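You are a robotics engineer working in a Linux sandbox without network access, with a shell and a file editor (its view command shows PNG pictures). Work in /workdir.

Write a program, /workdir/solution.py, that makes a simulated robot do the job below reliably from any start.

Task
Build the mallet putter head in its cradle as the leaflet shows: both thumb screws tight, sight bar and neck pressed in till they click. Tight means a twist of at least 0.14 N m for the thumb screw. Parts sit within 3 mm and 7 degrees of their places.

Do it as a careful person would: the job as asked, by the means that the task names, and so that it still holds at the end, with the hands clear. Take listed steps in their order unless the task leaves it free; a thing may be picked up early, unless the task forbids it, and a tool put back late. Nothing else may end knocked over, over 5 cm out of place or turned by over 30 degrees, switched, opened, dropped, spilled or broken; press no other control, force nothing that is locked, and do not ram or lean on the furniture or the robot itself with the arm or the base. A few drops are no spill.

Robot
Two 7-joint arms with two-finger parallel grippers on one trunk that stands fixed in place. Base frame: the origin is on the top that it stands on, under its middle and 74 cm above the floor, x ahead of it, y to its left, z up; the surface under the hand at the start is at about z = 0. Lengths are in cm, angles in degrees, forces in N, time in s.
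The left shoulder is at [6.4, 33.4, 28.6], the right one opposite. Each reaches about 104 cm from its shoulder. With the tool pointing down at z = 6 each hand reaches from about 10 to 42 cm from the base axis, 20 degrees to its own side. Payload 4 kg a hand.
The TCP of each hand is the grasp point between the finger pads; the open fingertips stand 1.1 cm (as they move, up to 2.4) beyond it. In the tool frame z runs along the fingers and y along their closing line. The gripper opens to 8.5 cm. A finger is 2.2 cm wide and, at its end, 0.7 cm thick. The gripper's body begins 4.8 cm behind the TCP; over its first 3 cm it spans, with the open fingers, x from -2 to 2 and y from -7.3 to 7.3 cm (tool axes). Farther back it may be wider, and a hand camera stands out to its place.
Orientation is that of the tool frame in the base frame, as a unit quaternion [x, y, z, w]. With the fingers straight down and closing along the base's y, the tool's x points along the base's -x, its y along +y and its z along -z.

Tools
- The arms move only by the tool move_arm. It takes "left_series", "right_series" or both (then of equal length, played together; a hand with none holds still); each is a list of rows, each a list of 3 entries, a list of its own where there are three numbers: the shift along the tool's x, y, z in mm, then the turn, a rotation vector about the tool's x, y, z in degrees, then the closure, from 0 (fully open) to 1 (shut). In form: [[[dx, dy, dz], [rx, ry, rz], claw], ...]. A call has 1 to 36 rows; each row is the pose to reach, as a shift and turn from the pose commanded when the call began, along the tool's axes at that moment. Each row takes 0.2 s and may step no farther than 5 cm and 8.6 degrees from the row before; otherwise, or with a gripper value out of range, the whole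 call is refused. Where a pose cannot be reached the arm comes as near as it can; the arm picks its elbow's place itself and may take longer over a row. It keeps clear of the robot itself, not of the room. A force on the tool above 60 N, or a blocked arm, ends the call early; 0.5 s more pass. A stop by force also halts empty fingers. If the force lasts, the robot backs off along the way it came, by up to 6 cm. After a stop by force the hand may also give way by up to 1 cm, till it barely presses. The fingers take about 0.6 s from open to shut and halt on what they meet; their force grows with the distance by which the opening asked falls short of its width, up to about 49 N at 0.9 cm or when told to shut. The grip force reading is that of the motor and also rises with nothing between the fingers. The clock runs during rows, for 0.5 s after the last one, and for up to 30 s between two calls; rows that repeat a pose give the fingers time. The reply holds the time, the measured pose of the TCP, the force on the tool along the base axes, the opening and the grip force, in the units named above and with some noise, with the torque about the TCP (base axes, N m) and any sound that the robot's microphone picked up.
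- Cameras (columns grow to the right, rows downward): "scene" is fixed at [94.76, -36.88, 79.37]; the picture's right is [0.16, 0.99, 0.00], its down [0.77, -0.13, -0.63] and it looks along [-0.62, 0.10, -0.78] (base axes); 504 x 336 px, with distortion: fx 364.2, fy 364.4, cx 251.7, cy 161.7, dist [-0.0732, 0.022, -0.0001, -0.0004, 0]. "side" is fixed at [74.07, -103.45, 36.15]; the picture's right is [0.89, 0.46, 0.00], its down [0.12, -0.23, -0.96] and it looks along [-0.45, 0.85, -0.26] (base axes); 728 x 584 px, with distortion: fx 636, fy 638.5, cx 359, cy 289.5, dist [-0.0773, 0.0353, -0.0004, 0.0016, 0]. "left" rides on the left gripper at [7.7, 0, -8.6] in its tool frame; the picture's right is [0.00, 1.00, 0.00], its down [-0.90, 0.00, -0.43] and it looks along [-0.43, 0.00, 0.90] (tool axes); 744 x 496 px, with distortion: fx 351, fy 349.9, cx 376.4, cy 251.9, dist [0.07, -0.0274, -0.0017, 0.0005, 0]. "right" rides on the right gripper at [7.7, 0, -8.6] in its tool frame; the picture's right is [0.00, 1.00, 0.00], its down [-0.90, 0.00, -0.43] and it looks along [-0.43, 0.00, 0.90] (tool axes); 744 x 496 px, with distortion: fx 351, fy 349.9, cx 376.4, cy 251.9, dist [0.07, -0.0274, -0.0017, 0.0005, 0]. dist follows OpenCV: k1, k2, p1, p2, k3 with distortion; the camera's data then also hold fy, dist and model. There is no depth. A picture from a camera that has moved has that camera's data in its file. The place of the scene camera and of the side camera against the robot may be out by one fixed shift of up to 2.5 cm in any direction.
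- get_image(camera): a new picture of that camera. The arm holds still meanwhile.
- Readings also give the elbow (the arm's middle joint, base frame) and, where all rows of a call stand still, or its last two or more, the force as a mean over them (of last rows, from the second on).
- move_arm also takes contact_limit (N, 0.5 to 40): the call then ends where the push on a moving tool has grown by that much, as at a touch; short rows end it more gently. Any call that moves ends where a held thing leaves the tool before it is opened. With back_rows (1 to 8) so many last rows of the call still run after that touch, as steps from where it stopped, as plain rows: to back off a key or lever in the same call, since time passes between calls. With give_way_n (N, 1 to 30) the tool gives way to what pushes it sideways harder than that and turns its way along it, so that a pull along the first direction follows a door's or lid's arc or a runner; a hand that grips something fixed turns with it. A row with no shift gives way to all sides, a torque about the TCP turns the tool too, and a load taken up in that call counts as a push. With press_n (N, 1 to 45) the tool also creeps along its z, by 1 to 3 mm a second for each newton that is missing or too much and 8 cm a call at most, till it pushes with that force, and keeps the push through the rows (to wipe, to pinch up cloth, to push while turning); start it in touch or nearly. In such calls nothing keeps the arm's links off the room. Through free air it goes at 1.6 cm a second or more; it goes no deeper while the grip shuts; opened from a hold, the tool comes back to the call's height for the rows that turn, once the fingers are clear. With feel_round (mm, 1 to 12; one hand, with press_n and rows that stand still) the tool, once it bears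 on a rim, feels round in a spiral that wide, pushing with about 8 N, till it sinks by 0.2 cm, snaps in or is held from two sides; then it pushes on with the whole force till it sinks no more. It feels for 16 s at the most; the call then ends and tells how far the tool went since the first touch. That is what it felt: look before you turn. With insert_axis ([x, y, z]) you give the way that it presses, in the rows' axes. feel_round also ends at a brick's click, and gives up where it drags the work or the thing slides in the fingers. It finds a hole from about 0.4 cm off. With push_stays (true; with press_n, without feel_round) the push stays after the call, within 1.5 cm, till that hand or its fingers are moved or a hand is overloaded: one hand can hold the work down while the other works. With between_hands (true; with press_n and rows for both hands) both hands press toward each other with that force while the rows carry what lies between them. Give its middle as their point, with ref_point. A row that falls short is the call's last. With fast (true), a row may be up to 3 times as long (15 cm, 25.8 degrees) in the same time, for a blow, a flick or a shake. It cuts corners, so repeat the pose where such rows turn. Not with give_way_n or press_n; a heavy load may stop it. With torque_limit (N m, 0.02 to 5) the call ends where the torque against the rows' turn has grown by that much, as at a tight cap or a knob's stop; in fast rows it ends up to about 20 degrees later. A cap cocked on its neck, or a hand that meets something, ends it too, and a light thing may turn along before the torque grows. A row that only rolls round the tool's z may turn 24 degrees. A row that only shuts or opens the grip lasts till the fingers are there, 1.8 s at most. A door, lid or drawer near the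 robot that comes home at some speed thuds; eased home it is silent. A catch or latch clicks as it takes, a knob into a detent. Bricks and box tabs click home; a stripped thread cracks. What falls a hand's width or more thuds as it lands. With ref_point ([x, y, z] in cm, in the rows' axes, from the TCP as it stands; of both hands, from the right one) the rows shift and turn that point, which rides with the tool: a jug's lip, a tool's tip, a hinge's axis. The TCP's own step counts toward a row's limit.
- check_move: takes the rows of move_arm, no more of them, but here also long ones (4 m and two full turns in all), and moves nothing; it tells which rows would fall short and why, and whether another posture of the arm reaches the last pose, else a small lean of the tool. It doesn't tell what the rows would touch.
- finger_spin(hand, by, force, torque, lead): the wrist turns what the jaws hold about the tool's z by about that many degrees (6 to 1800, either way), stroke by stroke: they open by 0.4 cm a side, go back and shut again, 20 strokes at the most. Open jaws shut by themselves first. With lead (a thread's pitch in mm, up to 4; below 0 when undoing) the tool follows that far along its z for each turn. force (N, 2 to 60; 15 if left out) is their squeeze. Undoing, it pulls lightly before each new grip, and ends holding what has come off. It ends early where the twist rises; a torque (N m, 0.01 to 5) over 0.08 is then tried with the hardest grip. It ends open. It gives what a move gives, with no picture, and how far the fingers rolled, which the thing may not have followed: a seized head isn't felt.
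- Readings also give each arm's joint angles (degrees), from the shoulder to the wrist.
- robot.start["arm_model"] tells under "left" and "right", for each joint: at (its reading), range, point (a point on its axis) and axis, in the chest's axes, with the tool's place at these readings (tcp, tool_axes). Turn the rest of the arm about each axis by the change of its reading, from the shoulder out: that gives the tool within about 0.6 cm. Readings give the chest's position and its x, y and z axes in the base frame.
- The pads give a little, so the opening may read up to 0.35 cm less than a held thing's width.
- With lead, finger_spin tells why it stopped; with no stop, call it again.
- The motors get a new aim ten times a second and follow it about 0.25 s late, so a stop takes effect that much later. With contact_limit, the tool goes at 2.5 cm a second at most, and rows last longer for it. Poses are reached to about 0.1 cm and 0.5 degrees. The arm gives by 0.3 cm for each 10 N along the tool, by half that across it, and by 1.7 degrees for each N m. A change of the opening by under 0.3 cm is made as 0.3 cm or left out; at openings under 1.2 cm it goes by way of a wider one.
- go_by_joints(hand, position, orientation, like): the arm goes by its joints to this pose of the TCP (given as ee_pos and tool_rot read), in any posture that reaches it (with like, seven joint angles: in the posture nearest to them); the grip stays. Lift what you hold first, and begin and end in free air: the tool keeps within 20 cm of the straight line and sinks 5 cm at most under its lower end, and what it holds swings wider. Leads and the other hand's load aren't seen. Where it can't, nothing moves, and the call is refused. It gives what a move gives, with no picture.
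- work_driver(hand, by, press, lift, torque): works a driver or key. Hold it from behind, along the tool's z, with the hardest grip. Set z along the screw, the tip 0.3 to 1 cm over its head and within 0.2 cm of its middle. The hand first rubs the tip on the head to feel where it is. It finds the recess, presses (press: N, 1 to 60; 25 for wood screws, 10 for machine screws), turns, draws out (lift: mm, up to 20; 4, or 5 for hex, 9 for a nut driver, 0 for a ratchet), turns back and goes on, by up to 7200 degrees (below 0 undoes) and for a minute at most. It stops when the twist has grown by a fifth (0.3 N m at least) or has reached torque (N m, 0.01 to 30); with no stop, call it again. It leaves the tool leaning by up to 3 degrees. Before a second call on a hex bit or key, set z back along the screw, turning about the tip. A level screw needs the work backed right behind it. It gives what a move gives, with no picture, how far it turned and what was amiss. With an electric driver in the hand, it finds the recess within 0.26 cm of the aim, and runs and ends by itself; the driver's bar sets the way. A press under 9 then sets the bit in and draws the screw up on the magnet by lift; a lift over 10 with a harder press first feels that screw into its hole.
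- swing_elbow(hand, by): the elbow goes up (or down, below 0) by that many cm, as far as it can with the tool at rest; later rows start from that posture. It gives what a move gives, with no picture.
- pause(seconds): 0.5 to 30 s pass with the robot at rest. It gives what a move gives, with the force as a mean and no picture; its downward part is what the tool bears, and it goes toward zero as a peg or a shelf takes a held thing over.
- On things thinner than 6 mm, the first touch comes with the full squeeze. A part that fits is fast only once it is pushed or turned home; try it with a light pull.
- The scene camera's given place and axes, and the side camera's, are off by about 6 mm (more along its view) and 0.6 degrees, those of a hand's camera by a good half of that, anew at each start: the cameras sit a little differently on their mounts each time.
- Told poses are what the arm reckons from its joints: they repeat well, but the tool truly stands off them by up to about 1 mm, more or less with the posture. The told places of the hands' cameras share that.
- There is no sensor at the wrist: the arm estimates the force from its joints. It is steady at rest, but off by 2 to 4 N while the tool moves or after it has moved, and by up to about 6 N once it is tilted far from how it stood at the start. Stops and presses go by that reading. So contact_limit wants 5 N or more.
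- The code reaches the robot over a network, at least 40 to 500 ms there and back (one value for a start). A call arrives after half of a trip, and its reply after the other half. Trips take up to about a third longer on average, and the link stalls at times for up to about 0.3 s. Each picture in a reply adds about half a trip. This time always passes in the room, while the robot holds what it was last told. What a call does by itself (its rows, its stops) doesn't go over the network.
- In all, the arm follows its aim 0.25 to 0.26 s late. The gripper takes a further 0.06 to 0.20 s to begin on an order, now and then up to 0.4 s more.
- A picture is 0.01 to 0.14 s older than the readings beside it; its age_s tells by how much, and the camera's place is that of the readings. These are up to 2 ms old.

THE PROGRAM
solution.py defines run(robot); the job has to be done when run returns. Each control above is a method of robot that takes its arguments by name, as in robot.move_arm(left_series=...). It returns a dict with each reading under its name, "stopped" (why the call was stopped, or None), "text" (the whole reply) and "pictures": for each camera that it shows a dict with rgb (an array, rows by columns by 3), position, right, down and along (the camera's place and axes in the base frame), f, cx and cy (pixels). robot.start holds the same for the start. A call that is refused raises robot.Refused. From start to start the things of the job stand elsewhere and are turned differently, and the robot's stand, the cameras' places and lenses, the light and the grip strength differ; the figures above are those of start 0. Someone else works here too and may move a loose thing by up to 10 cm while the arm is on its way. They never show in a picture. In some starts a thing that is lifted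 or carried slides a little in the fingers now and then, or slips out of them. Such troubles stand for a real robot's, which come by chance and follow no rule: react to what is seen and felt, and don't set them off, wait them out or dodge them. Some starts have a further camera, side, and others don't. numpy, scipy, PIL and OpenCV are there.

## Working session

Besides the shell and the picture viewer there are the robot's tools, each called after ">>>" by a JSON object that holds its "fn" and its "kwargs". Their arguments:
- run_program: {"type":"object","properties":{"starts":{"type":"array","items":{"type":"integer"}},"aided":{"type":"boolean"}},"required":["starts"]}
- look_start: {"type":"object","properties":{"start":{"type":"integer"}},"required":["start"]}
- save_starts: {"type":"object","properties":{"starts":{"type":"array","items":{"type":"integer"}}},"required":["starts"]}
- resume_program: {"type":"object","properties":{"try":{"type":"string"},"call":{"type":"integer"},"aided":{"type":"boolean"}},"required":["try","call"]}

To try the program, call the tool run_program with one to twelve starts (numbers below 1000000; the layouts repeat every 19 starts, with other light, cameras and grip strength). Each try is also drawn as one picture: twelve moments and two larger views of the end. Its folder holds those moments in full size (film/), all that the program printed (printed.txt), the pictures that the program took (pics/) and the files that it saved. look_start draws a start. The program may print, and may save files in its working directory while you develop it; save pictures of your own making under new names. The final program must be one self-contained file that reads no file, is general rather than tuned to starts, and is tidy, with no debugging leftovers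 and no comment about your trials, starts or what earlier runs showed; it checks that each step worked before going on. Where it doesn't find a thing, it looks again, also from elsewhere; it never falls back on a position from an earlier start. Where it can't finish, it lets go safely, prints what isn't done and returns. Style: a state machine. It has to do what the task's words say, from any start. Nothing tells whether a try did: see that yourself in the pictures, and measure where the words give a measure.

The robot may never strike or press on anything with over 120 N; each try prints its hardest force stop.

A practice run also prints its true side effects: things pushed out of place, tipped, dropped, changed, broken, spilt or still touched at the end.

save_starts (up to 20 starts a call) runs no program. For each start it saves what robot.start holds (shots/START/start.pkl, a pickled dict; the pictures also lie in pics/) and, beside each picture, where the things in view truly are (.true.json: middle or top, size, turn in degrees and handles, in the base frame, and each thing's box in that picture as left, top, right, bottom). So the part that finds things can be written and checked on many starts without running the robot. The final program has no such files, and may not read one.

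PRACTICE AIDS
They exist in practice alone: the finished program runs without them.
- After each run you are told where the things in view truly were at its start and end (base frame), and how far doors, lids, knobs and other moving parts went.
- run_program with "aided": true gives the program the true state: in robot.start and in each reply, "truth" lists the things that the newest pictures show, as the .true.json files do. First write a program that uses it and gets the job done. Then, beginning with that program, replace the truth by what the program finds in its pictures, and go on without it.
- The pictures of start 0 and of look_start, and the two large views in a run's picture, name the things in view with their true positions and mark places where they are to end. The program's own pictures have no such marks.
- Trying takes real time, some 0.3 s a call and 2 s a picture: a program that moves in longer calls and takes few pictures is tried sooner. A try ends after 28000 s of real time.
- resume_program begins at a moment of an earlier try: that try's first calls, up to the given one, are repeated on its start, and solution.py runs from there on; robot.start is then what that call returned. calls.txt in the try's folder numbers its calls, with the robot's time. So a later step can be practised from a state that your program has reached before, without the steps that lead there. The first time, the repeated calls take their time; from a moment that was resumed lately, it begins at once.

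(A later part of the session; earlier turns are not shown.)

View /workdir/tmp/a.png

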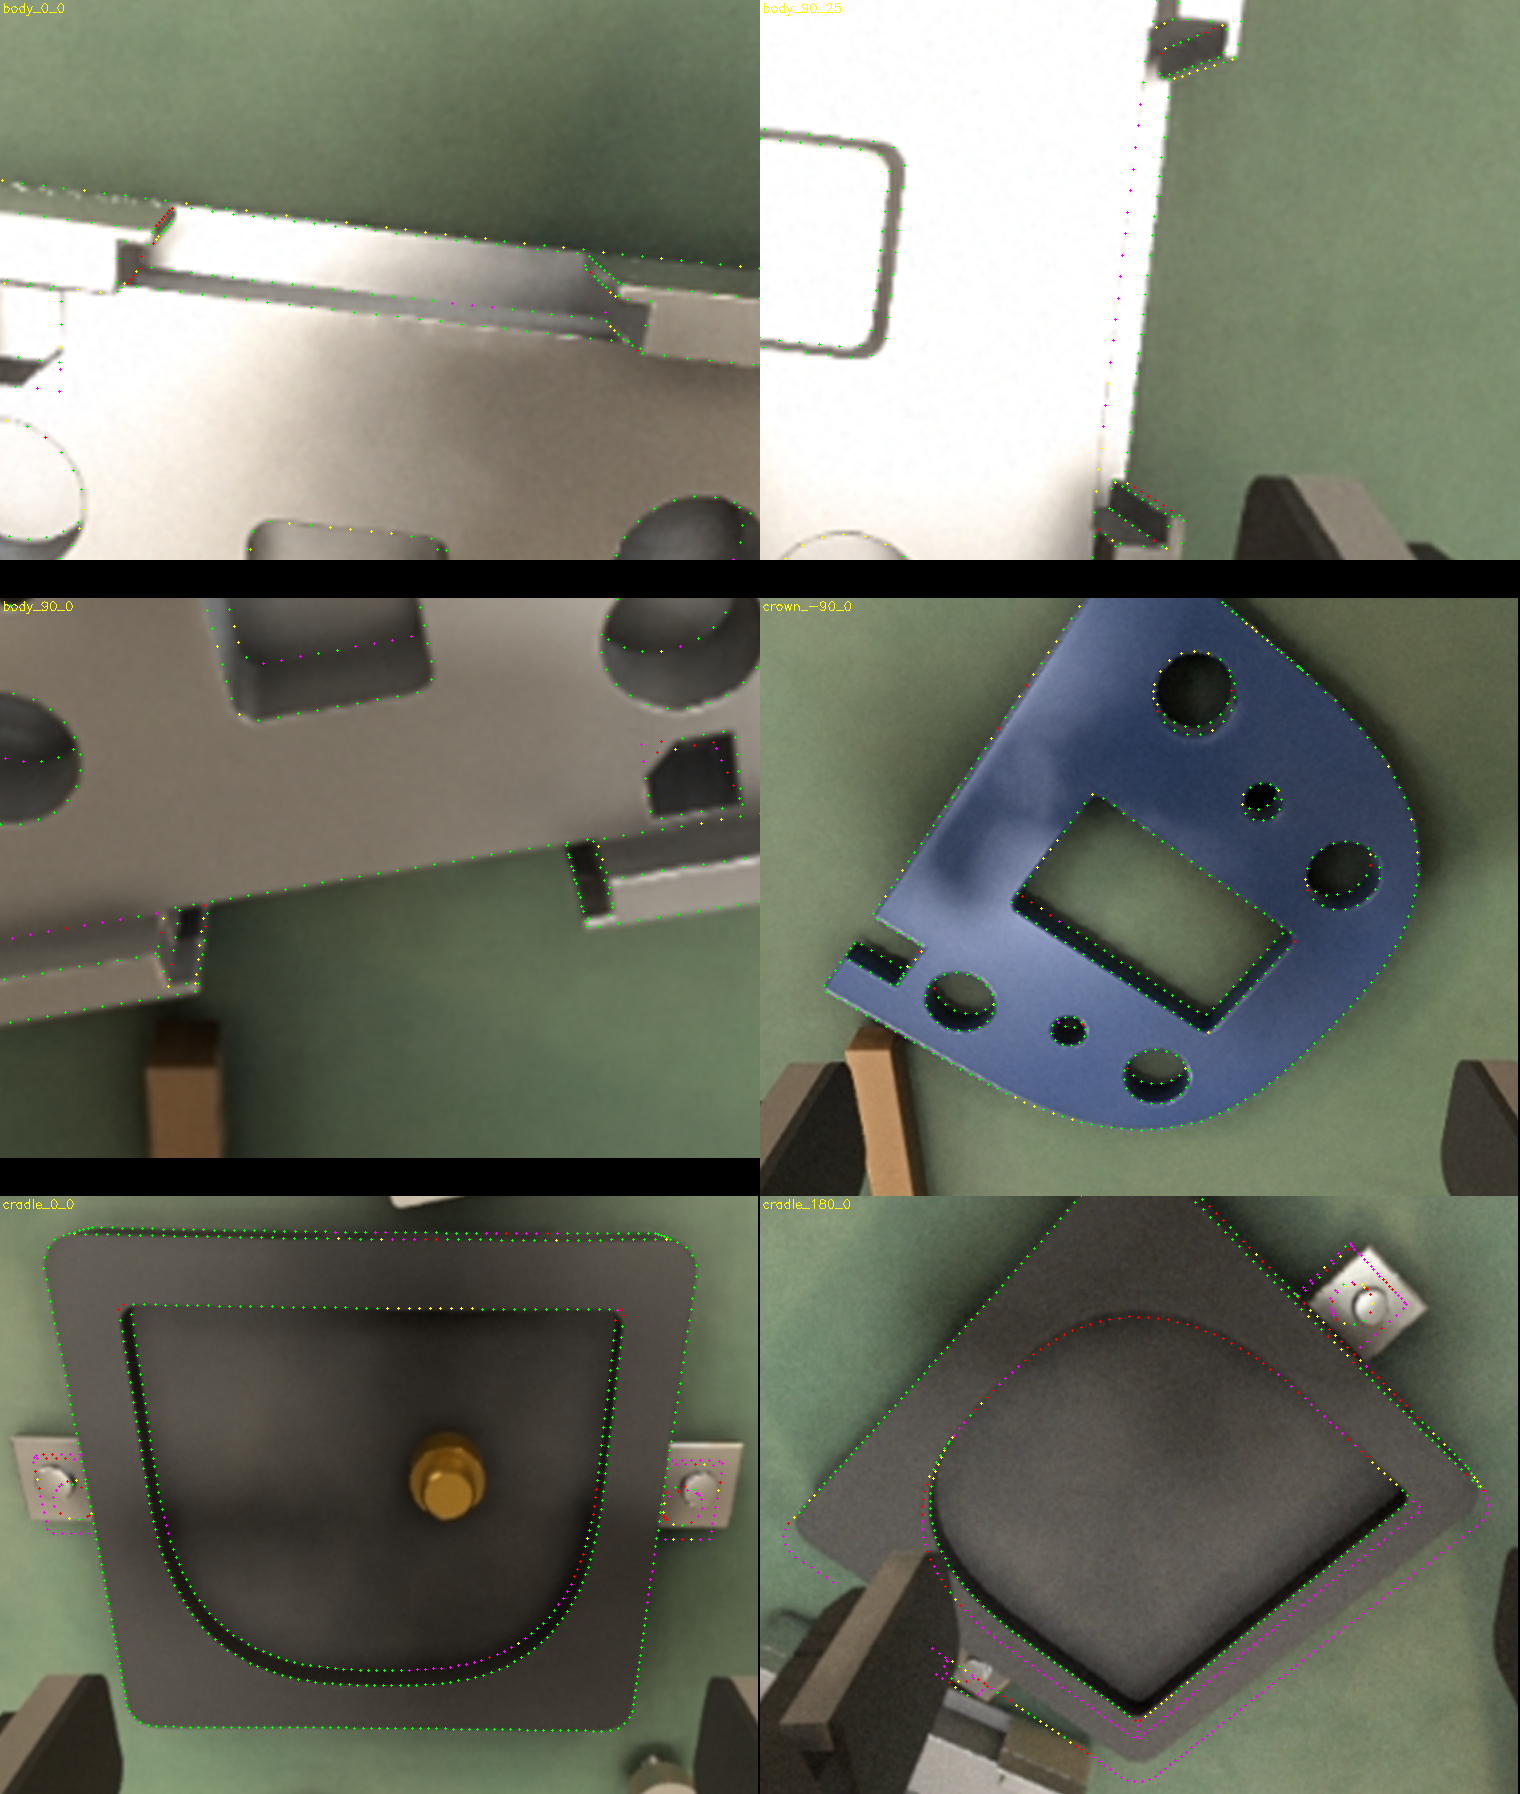

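```bash
cd /workdir && ls -la . src dev tmp runs
```

```text
.:
total 48
drwxr-xr-x  9 agent agent 4096 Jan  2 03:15 .
drwxr-xr-x 22 root  root  4096 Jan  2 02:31 ..
drwxr-xr-x  2 agent agent 4096 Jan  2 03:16 dev
drwxr-xr-x  2 agent agent 4096 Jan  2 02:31 pics
drwxr-xr-x  9 agent agent 4096 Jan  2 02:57 runs
drwxr-xr-x 27 agent agent 4096 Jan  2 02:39 shots
-rw-r--r--  1 agent agent 7966 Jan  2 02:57 solution.py
drwxr-xr-x  2 agent agent 4096 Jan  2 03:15 src
drwxr-xr-x  3 agent agent 4096 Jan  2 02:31 start0
drwxr-xr-x  2 agent agent 4096 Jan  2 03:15 tmp

dev:
total 60
drwxr-xr-x 2 agent agent 4096 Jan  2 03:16 .
drwxr-xr-x 9 agent agent 4096 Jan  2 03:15 ..
-rw-r--r-- 1 agent agent 4467 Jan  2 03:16 dv.py
-rw-r--r-- 1 agent agent  886 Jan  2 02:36 e1.py
-rw-r--r-- 1 agent agent 1026 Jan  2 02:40 e2.py
-rw-r--r-- 1 agent agent 1931 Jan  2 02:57 e3.py
-rw-r--r-- 1 agent agent 1698 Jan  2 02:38 kin0.py
-rw-r--r-- 1 agent agent 3615 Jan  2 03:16 m_all.py
-rw-r--r-- 1 agent agent 1711 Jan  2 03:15 m_body.py
-rw-r--r-- 1 agent agent  777 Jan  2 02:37 mont.py
-rw-r--r-- 1 agent agent  213 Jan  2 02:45 pk2png.py
-rw-r--r-- 1 agent agent 1635 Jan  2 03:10 rect.py
-rw-r--r-- 1 agent agent 2125 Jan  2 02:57 x2.py
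-rw-r--r-- 1 agent agent 2212 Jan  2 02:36 xlib.py

runs:
total 36
drwxr-xr-x 9 agent agent 4096 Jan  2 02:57 .
drwxr-xr-x 9 agent agent 4096 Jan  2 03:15 ..
drwxr-xr-x 3 agent agent 4096 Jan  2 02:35 002_start5
drwxr-xr-x 4 agent agent 4096 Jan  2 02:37 003_start2
drwxr-xr-x 4 agent agent 4096 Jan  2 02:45 005_start1
drwxr-xr-x 4 agent agent 4096 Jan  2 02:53 006_start5
drwxr-xr-x 4 agent agent 4096 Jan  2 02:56 006_start6
drwxr-xr-x 4 agent agent 4096 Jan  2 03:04 007_start5
drwxr-xr-x 4 agent agent 4096 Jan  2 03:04 007_start6

src:
total 40
drwxr-xr-x 2 agent agent 4096 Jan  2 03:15 .
drwxr-xr-x 9 agent agent 4096 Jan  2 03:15 ..
-rw-r--r-- 1 agent agent  637 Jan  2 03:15 00_head.py
-rw-r--r-- 1 agent agent 8832 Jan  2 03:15 10_geometry.py
-rw-r--r-- 1 agent agent 1271 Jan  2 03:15 15_hand.py
-rw-r--r-- 1 agent agent 8734 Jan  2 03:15 30_view.py

tmp:
total 4452
drwxr-xr-x 2 agent agent    4096 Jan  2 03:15 .
drwxr-xr-x 9 agent agent    4096 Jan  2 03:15 ..
-rw-r--r-- 1 agent agent 2243811 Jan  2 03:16 a.png
-rw-r--r-- 1 agent agent 2299749 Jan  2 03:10 b.png
-rw-r--r-- 1 agent agent     617 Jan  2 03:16 lens.pk
```

```bash
cd /workdir && cat src/*.py
```

```text
"""Builds the mallet putter head in its cradle.

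Lengths are in cm, angles in degrees, forces in N.  A pose is a 4 x 4 matrix.  The frames of the
cradle and of all parts have x along the putter's face, y towards its back and z up, with z = 0
at the underside.

Every thing is known as a solid model.  It is found in the pictures of the hand cameras by its
colours and then measured by its edges.  Grips and ways are planned against these models, and a
state machine works through the steps of the leaflet, checking each before it goes on.
"""
import itertools

import cv2
import numpy as np
from scipy.spatial.transform import Rotation


# ------------------------------------------------------------------------------------------------
# Poses and solids
# ------------------------------------------------------------------------------------------------

UP = np.array([0.0, 0.0, 1.0])


def unit(v):
    v = np.asarray(v, float)
    return v / np.maximum(np.linalg.norm(v, axis=-1, keepdims=True), 1e-9)


def cross(a, b):
    return a[..., [1, 2, 0]] * b[..., [2, 0, 1]] - a[..., [2, 0, 1]] * b[..., [1, 2, 0]]


def pose_of(rotation, place):
    pose = np.eye(4)
    pose[:3, :3], pose[:3, 3] = rotation, place
    return pose


def shift(x=0.0, y=0.0, z=0.0):
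    return pose_of(np.eye(3), (x, y, z))


def turn(x=0.0, y=0.0, z=0.0):
    return pose_of(cv2.Rodrigues(np.radians([x, y, z]))[0], (0, 0, 0))


def inverse(pose):
    return pose_of(pose[:3, :3].T, -pose[:3, :3].T @ pose[:3, 3])


def apply(pose, points):
    return np.asarray(points, float) @ pose[:3, :3].T + pose[:3, 3]


def rotation_vector(rotation):
    skew = rotation[[2, 0, 1], [1, 2, 0]] - rotation[[1, 2, 0], [2, 0, 1]]
    sine, cosine = np.linalg.norm(skew) / 2, (np.trace(rotation) - 1) / 2
    if cosine < -0.99:
        return Rotation.from_matrix(rotation).as_rotvec(degrees=True)
    return np.degrees(np.arctan2(sine, cosine)) * skew / max(2 * sine, 1e-12)


def difference(a, b):
    """Distance and angle between two poses."""
    return (np.linalg.norm(a[:3, 3] - b[:3, 3]),
            np.linalg.norm(rotation_vector(a[:3, :3].T @ b[:3, :3])))


def between(a, b, share):
    rotation = a @ turn(*share * rotation_vector(a[:3, :3].T @ b[:3, :3]))
    return pose_of(rotation[:3, :3], a[:3, 3] + share * (b[:3, 3] - a[:3, 3]))


def angle_between(a, b):
    return np.degrees(np.arccos(np.clip(unit(a) @ unit(b), -1, 1)))


def tilt_of(pose):
    return angle_between(pose[:3, 2], UP)


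def yaw_of(pose):
    return np.degrees(np.arctan2(pose[1, 0], pose[0, 0]))


def flat(x, y, z, yaw):
    return shift(x, y, z) @ turn(z=yaw)


def swung(pose, axis, target):
    """The pose, turned the shortest way about its origin till that axis of it lies along target."""
    normal = cross(pose[:3, axis], unit(target))
    rotation = turn(*unit(normal) * angle_between(pose[:3, axis], target))
    return pose_of(rotation[:3, :3] @ pose[:3, :3], pose[:3, 3])


def circle(radius, x=0.0, y=0.0, sides=28):
    angles = np.arange(sides) * 2 * np.pi / sides
    return radius * 1.003 * np.c_[np.cos(angles), np.sin(angles)] + (x, y)


def rectangle(x0, x1, y0, y1, radius=0.0):
    arc = np.radians([11, 34, 56, 79] if radius else [45])
    centres = ((x1 - radius, y1 - radius), (x0 + radius, y1 - radius),
               (x0 + radius, y0 + radius), (x1 - radius, y0 + radius))
    return np.vstack([centre + 1.018 * radius * np.c_[np.cos(arc + k * np.pi / 2),
                                                      np.sin(arc + k * np.pi / 2)]
                      for k, centre in enumerate(np.array(centres))])


def dee(half, front, waist, back, power):
    """A straight front, straight sides up to the waist, and a superellipse for the back."""
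    angles = np.linspace(0, np.pi, 27)
    x, y = np.cos(angles), np.sin(angles)
    radius = (np.abs(x) ** power + np.abs(y) ** power) ** (-1 / power)
    curve = np.c_[half * radius * x, waist + (back - waist) * radius * y]
    return np.vstack([[half, front], curve, [-half, front]])


class Prism:
    """A convex outline (anticlockwise), drawn out from low to high along the z of a frame."""

    def __init__(self, outline, low, high, frame=np.eye(4)):
        self.outline, self.low, self.high, self.frame = np.array(outline, float), low, high, frame
        sides = unit(np.roll(self.outline, -1, 0) - self.outline)
        self.outward = np.c_[sides[:, 1], -sides[:, 0], np.zeros(len(sides))]
        self.normals = np.vstack([self.outward, UP, -UP]) @ frame[:3, :3].T
        self.offsets = (np.r_[(self.outward[:, :2] * self.outline).sum(1), high, -low]
                        + self.normals @ frame[:3, 3])
        self.corners = apply(frame, [(x, y, z) for z in (low, high) for x, y in self.outline])

    def distance(self, points):
        """Signed, and never more than the true distance."""
        return (points @ self.normals.T - self.offsets).max(-1)

    def span(self, points, rays):
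        """Where rays from the points enter and leave."""
        rate = rays @ self.normals.T
        rate[np.abs(rate) < 1e-9] = 1e-9
        steps = (self.offsets - points @ self.normals.T) / rate
        return np.where(rate < 0, steps, -np.inf).max(1), np.where(rate > 0, steps, np.inf).min(1)

    def edge_samples(self, step):
        """Points on all edges, each with its tangent and the normals of the two faces there."""
        ends = np.vstack([self.outline, self.outline[:1]])
        run = np.r_[0, np.cumsum(np.linalg.norm(np.diff(ends, axis=0), axis=1))]
        count = max(int(run[-1] / step), 12)
        along = (np.arange(count) + 0.5) * run[-1] / count
        ring = np.c_[np.interp(along, run, ends[:, 0]), np.interp(along, run, ends[:, 1])]
        outward = self.outward[np.searchsorted(run, along) - 1]
        rows = [np.c_[ring, np.full(count, z), cross(UP, outward), outward, np.tile(face, (count, 1))]
                for z, face in ((self.low, -UP), (self.high, UP))]
        count = max(int((self.high - self.low) / step), 2)
        for z in self.low + (np.arange(count) + 0.5) * (self.high - self.low) / count:
            rows.append(np.c_[self.outline, np.tile([z, 0, 0, 1], (len(self.outline), 1)),
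                              self.outward, np.roll(self.outward, 1, 0)])
        samples = np.vstack(rows).reshape(-1, 4, 3) @ self.frame[:3, :3].T
        samples[:, 0] += self.frame[:3, 3]
        return samples


def box(x0, x1, y0, y1, z0, z1, radius=0.0, frame=np.eye(4)):
    return Prism(rectangle(x0, x1, y0, y1, radius), z0, z1, frame)


def rod(radius, z0, z1, x=0.0, y=0.0, frame=np.eye(4)):
    return Prism(circle(radius, x, y), z0, z1, frame)


class Solid:
    """Prisms put together, with others cut out of them."""

    def __init__(self, add, cut=(), step=0.25):
        self.add, self.cut, self.step = list(add), list(cut), step
        self.corners = np.vstack([prism.corners for prism in self.add])
        self.centre = (self.corners.min(0) + self.corners.max(0)) / 2
        self.radius = np.linalg.norm(self.corners - self.centre, axis=1).max()
        self._edges = None

    def distance(self, points):
        distance = np.min([prism.distance(points) for prism in self.add], axis=0)
        for prism in self.cut:
            distance = np.maximum(distance, -prism.distance(points))
        return distance

    def edges(self):
        """Samples of the edges that are left in the solid, and which of them are creases."""
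        if self._edges is None:
            samples = np.vstack([prism.edge_samples(self.step) for prism in self.add + self.cut])
            point, tangent, first, second = samples.transpose(1, 0, 2)
            crease = (first * second).sum(1) < 0.8
            across = cross(tangent, first)
            inside = sum(self.distance(point + 0.01 * a * first + 0.01 * b * across) < 0
                         for a in (-1, 1) for b in (-1, 1))
            rim = unit(first + second) * 0.01
            skin = (self.distance(point + rim) > 0) & (self.distance(point - rim) < 0)
            keep = np.where(crease, inside % 2 == 1, skin)
            self._edges = samples[keep], crease[keep]
        return self._edges

    def hit(self, points, rays):
        """How far rays go from the points till they are in the solid (inf if they miss it)."""
        adds = [prism.span(points, rays) for prism in self.add]
        cuts = [prism.span(points, rays) for prism in self.cut]
        steps = np.array([enter for enter, _ in adds] + [leave for _, leave in cuts])
        steps = np.clip(steps, 0, 1e6) + 0.02
        solid = np.any([(steps > enter) & (steps < leave) for enter, leave in adds], axis=0)
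        for enter, leave in cuts:
            solid &= (steps < enter - 0.01) | (steps > leave)
        return np.where(solid, steps - 0.02, np.inf).min(0)

    def hides(self, points, eye):
        rays = eye - points
        lengths = np.linalg.norm(rays, axis=1)
        rays = rays / lengths[:, None]
        return self.hit(points + 0.05 * rays, rays) < lengths

    def visible_edges(self, eye):
        """Points and tangents of the creases and outlines that show from the eye."""
        samples, crease = self.edges()
        point, tangent, first, second = samples.transpose(1, 0, 2)
        outline = ((eye - point) * first).sum(1) * ((eye - point) * second).sum(1) < 0
        point, tangent = point[crease | outline], tangent[crease | outline]
        seen = ~self.hides(point, eye)
        return point[seen], tangent[seen]


# ------------------------------------------------------------------------------------------------
# The hand, in the tool frame
# ------------------------------------------------------------------------------------------------

FULL_OPENING = 8.5


def tip_reach(opening):
    """How far the fingertips stand beyond the TCP."""
    return np.sqrt(5.75 ** 2 - (opening / 2 - 0.55) ** 2) - 3.3


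def finger_prisms(opening):
    """Pad, its backing, knuckle, inner and outer link of both fingers."""
    y, z = opening / 2, tip_reach(opening)
    upright = turn(y=90) @ turn(z=90)
    outlines = (([(y, z - 3.75), (y + 0.7, z - 3.75), (y + 0.7, z), (y, z)], 1.1),
                ([(y + 0.7, z - 3.8), (y + 1.4, z - 3.8), (y + 1.35, z - 0.65), (y + 0.7, z - 0.6)], 0.8),
                ([(y + 0.1, z - 5.4), (y + 3.2, z - 5.6), (y + 3.1, z - 4.4), (y + 1.4, z - 3.7),
                  (y + 0.1, z - 3.7)], 1.4),
                ([(0.6, -7.6), (1.6, -8.4), (y + 1.3, z - 4.9), (y + 0.1, z - 4.1)], 1.95),
                ([(0.4 * y + 3.4, z - 10.6), (0.4 * y + 5.4, z - 10.6), (y + 3.2, z - 5.0),
                  (y + 1.9, z - 5.0)], 1.4))
    return [Prism(outline, -half, half, turn(z=side) @ upright)
            for side in (0, 180) for outline, half in outlines]


# ------------------------------------------------------------------------------------------------
# Pictures, and measuring by edges
# ------------------------------------------------------------------------------------------------

MOUNT = pose_of(np.array([[0, -0.9021, -0.4315], [1, 0, 0], [0, -0.4315, 0.9021]]), (7.7, 0, -8.6))


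def sample(image, pixels):
    pixels = np.asarray(pixels, np.float32)
    count = pixels.size // 2
    grid = np.zeros((count // 1024 + 1, 1024, 2), np.float32)
    grid.reshape(-1, 2)[:count] = pixels.reshape(-1, 2)
    values = cv2.remap(image, grid, None, cv2.INTER_LINEAR, borderMode=cv2.BORDER_REPLICATE)
    return values.reshape((-1,) + image.shape[2:])[:count].reshape(pixels.shape[:-1] + image.shape[2:])


class View:
    """A picture of a hand's camera; lens.error is how that camera sits off its told place."""

    def __init__(self, picture, lens, opening):
        self.rgb, self.lens, self.opening = np.asarray(picture["rgb"]), lens, opening
        axes = np.array([picture["right"], picture["down"], picture["along"]], float).T
        self.told = pose_of(Rotation.from_matrix(axes).as_matrix(), picture["position"])
        self.tool = self.told @ inverse(MOUNT)
        self.focal = np.array([picture["f"], picture.get("fy", picture["f"])], float)
        self.middle = np.array([picture["cx"], picture["cy"]], float)
        self.distortion = np.array(picture.get("dist", np.zeros(5)), float)
        self.image = cv2.GaussianBlur(self.rgb.astype(np.float32), (0, 0), 0.7)
        self.clear = np.ones(self.rgb.shape[:2], np.uint8)
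        self.clear[3:-3, 3:-3] = 0
        for prism in finger_prisms(opening):
            self.paint(self.clear, apply(self.tool, prism.corners))
        self.clear = 1 - cv2.dilate(self.clear, np.ones((7, 7), np.uint8))

    @property
    def pose(self):
        return self.told @ self.lens.error

    @property
    def eye(self):
        return self.pose[:3, 3]

    def project(self, points):
        local = apply(inverse(self.pose), points)
        plane = np.clip(local[..., :2] / np.maximum(local[..., 2:], 0.5), -1.5, 1.5)
        x, y = plane[..., 0], plane[..., 1]
        square = np.minimum(x * x + y * y, 2.2)
        k1, k2, p1, p2, k3 = self.distortion
        gain = 1 + square * (k1 + square * (k2 + square * k3))
        bent = np.stack([x * gain + 2 * p1 * x * y + p2 * (square + 2 * x * x),
                         y * gain + p1 * (square + 2 * y * y) + 2 * p2 * x * y], -1)
        return np.where(local[..., 2:] > 0.5, bent * self.focal + self.middle, -1000.0)

    def rays(self, pixels):
        plane = (np.asarray(pixels, float).reshape(-1, 1, 2) - self.middle) / self.focal
        plane = cv2.undistortPoints(plane, np.eye(3), self.distortion)[:, 0]
        return unit(np.c_[plane, np.ones(len(plane))] @ self.pose[:3, :3].T)

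    def on_plane(self, pixels, height):
        rays = self.rays(pixels)
        return self.eye + rays * ((height - self.eye[2]) / np.minimum(rays[:, 2], -0.05))[:, None]

    def scale(self, point):
        """Pixels to the cm at a point."""
        return self.focal[0] / max(apply(inverse(self.pose), point)[2], 1.0)

    def shows(self, pixels):
        column, row = np.moveaxis(np.rint(pixels).astype(int), -1, 0)
        rows, columns = self.clear.shape
        return self.clear[np.clip(row, 0, rows - 1), np.clip(column, 0, columns - 1)] > 0

    def paint(self, mask, corners, value=1):
        """Fills in the picture of a convex body."""
        corners = corners[apply(inverse(self.pose), corners)[:, 2] > 0.5]
        if len(corners) > 16:
            pixels = self.project(corners)
        elif len(corners) > 2:
            shares = np.linspace(0, 1, 5)[:, None, None, None]
            pixels = self.project(shares * corners + (1 - shares) * corners[:, None]).reshape(-1, 2)
        else:
            return
        hull = cv2.convexHull(np.rint(pixels * 16).astype(np.int32))
        cv2.fillConvexPoly(mask, hull, value, shift=4)

    def silhouette(self, solid, pose):
        mask = np.zeros(self.clear.shape, np.uint8)
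        for prism in solid.add:
            self.paint(mask, apply(pose, prism.corners))
        return mask

    def model_edges(self, solid, pose, others=()):
        """The edges that should show: points of the solid, their pixels, and normals there."""
        points, tangents = solid.visible_edges(apply(inverse(pose), self.eye))
        world = apply(pose, points)
        pixels = self.project(world)
        along = self.project(world + 0.02 * tangents @ pose[:3, :3].T) - pixels
        seen = self.shows(pixels) & (np.linalg.norm(along, axis=1) > 0.05)
        for other, place in others:
            if seen.any():
                back = inverse(place)
                seen[seen] = ~other.hides(apply(back, world[seen]), apply(back, self.eye))
        along = unit(along[seen])
        return points[seen], pixels[seen], np.c_[along[:, 1], -along[:, 0]]

    def find_edges(self, pixels, normals, reach):
        """The offset to the likeliest edge along each normal, and the strength of that edge."""
        steps = np.arange(-reach - 1.5, reach + 1.51, 0.5)
        line = pixels[:, None] + steps[:, None] * normals[:, None]
        along = normals[:, None, ::-1] * (-1.2, 1.2)
        profile = sum(sample(self.image, line + side * along) for side in (-1, 0, 1)) / 3
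        change = profile[:, 2:] - profile[:, :-2]
        grey = change.mean(-1, keepdims=True)
        slope = np.linalg.norm(grey + 2.5 * (change - grey), axis=-1)
        slope /= np.sqrt(profile[:, 1:-1].mean((1, 2))[:, None] / 100 + 0.15)
        left, middle, right = slope[:, :-2], slope[:, 1:-1], slope[:, 2:]
        offsets = steps[2:-2]
        merit = np.where((middle >= left) & (middle > right), middle / (middle + 25), 0)
        best = np.argmax(merit * np.exp(-0.7 * (offsets / reach) ** 2), axis=1)
        rows = np.arange(len(pixels))
        left, middle, right = left[rows, best], middle[rows, best], right[rows, best]
        fine = 0.25 * (right - left) / np.maximum(2 * middle - left - right, 1e-6)
        return offsets[best] + np.clip(fine, -0.25, 0.25), np.where(merit[rows, best] > 0, middle, 0)


class Lens:
    def __init__(self):
        self.error = np.eye(4)


def edge_trust(strength):
    return np.clip((strength - 3) / 12, 0, 1)


def fit_edges(solid, pose, views, spread, reaches, others=(), lens=None):
    """Moves the solid till its edges lie on those of the pictures.

    spread: how far it may be off along and about the base axes.  reaches: how far (pixels) edges
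    are sought in each round.  With a lens, its error is found as well.
    Gives the pose and the share of the edges that agree with the pictures.
    """
    lens_spread = [0.4] * 3 + [0.5] * 3 if lens else [1e-6] * 6
    stiffness = 1 / np.r_[spread, lens_spread] ** 2
    moved = np.zeros(12)
    for reach in reaches:
        found = []
        for view in views:
            points, pixels, normals = view.model_edges(solid, pose, others)
            if len(points) > 3:
                offsets, strength = view.find_edges(pixels, normals, reach)
                found.append((view, points, pixels + offsets[:, None] * normals, normals,
                              edge_trust(strength)))
        if not found:
            return pose, 0.0
        trust = np.concatenate([entry[4] for entry in found])
        for width in (0.6 * reach, 0.4 * reach, 0.25 * reach):
            centre = apply(pose, solid.centre)
            rows, gaps = [], []
            for view, points, targets, normals, _ in found:
                world, camera = apply(pose, points), view.pose
                local = apply(inverse(camera), world)
                slope = normals * view.focal / local[:, 2:]
                slope = np.c_[slope, -(slope * local[:, :2]).sum(1) / local[:, 2]]
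                push = slope @ camera[:3, :3].T
                rows.append(np.c_[push, np.radians(cross(world - centre, push)),
                                  -slope, -np.radians(cross(local, slope))])
                gaps.append(((targets - view.project(world)) * normals).sum(1))
            rows, gaps = np.vstack(rows), np.concatenate(gaps)
            weights = trust / (1 + (gaps / width) ** 2) ** 2 / (2 * width) ** 2
            step = np.linalg.solve(rows.T @ (rows * weights[:, None]) + np.diag(stiffness),
                                   rows.T @ (weights * gaps) - stiffness * moved)
            moved += step
            pose = shift(*centre + step[:3]) @ turn(*step[3:6]) @ shift(*-centre) @ pose
            if lens:
                lens.error = lens.error @ shift(*step[6:9]) @ turn(*step[9:])
    return pose, float(np.mean(trust / (1 + gaps ** 4)))
```

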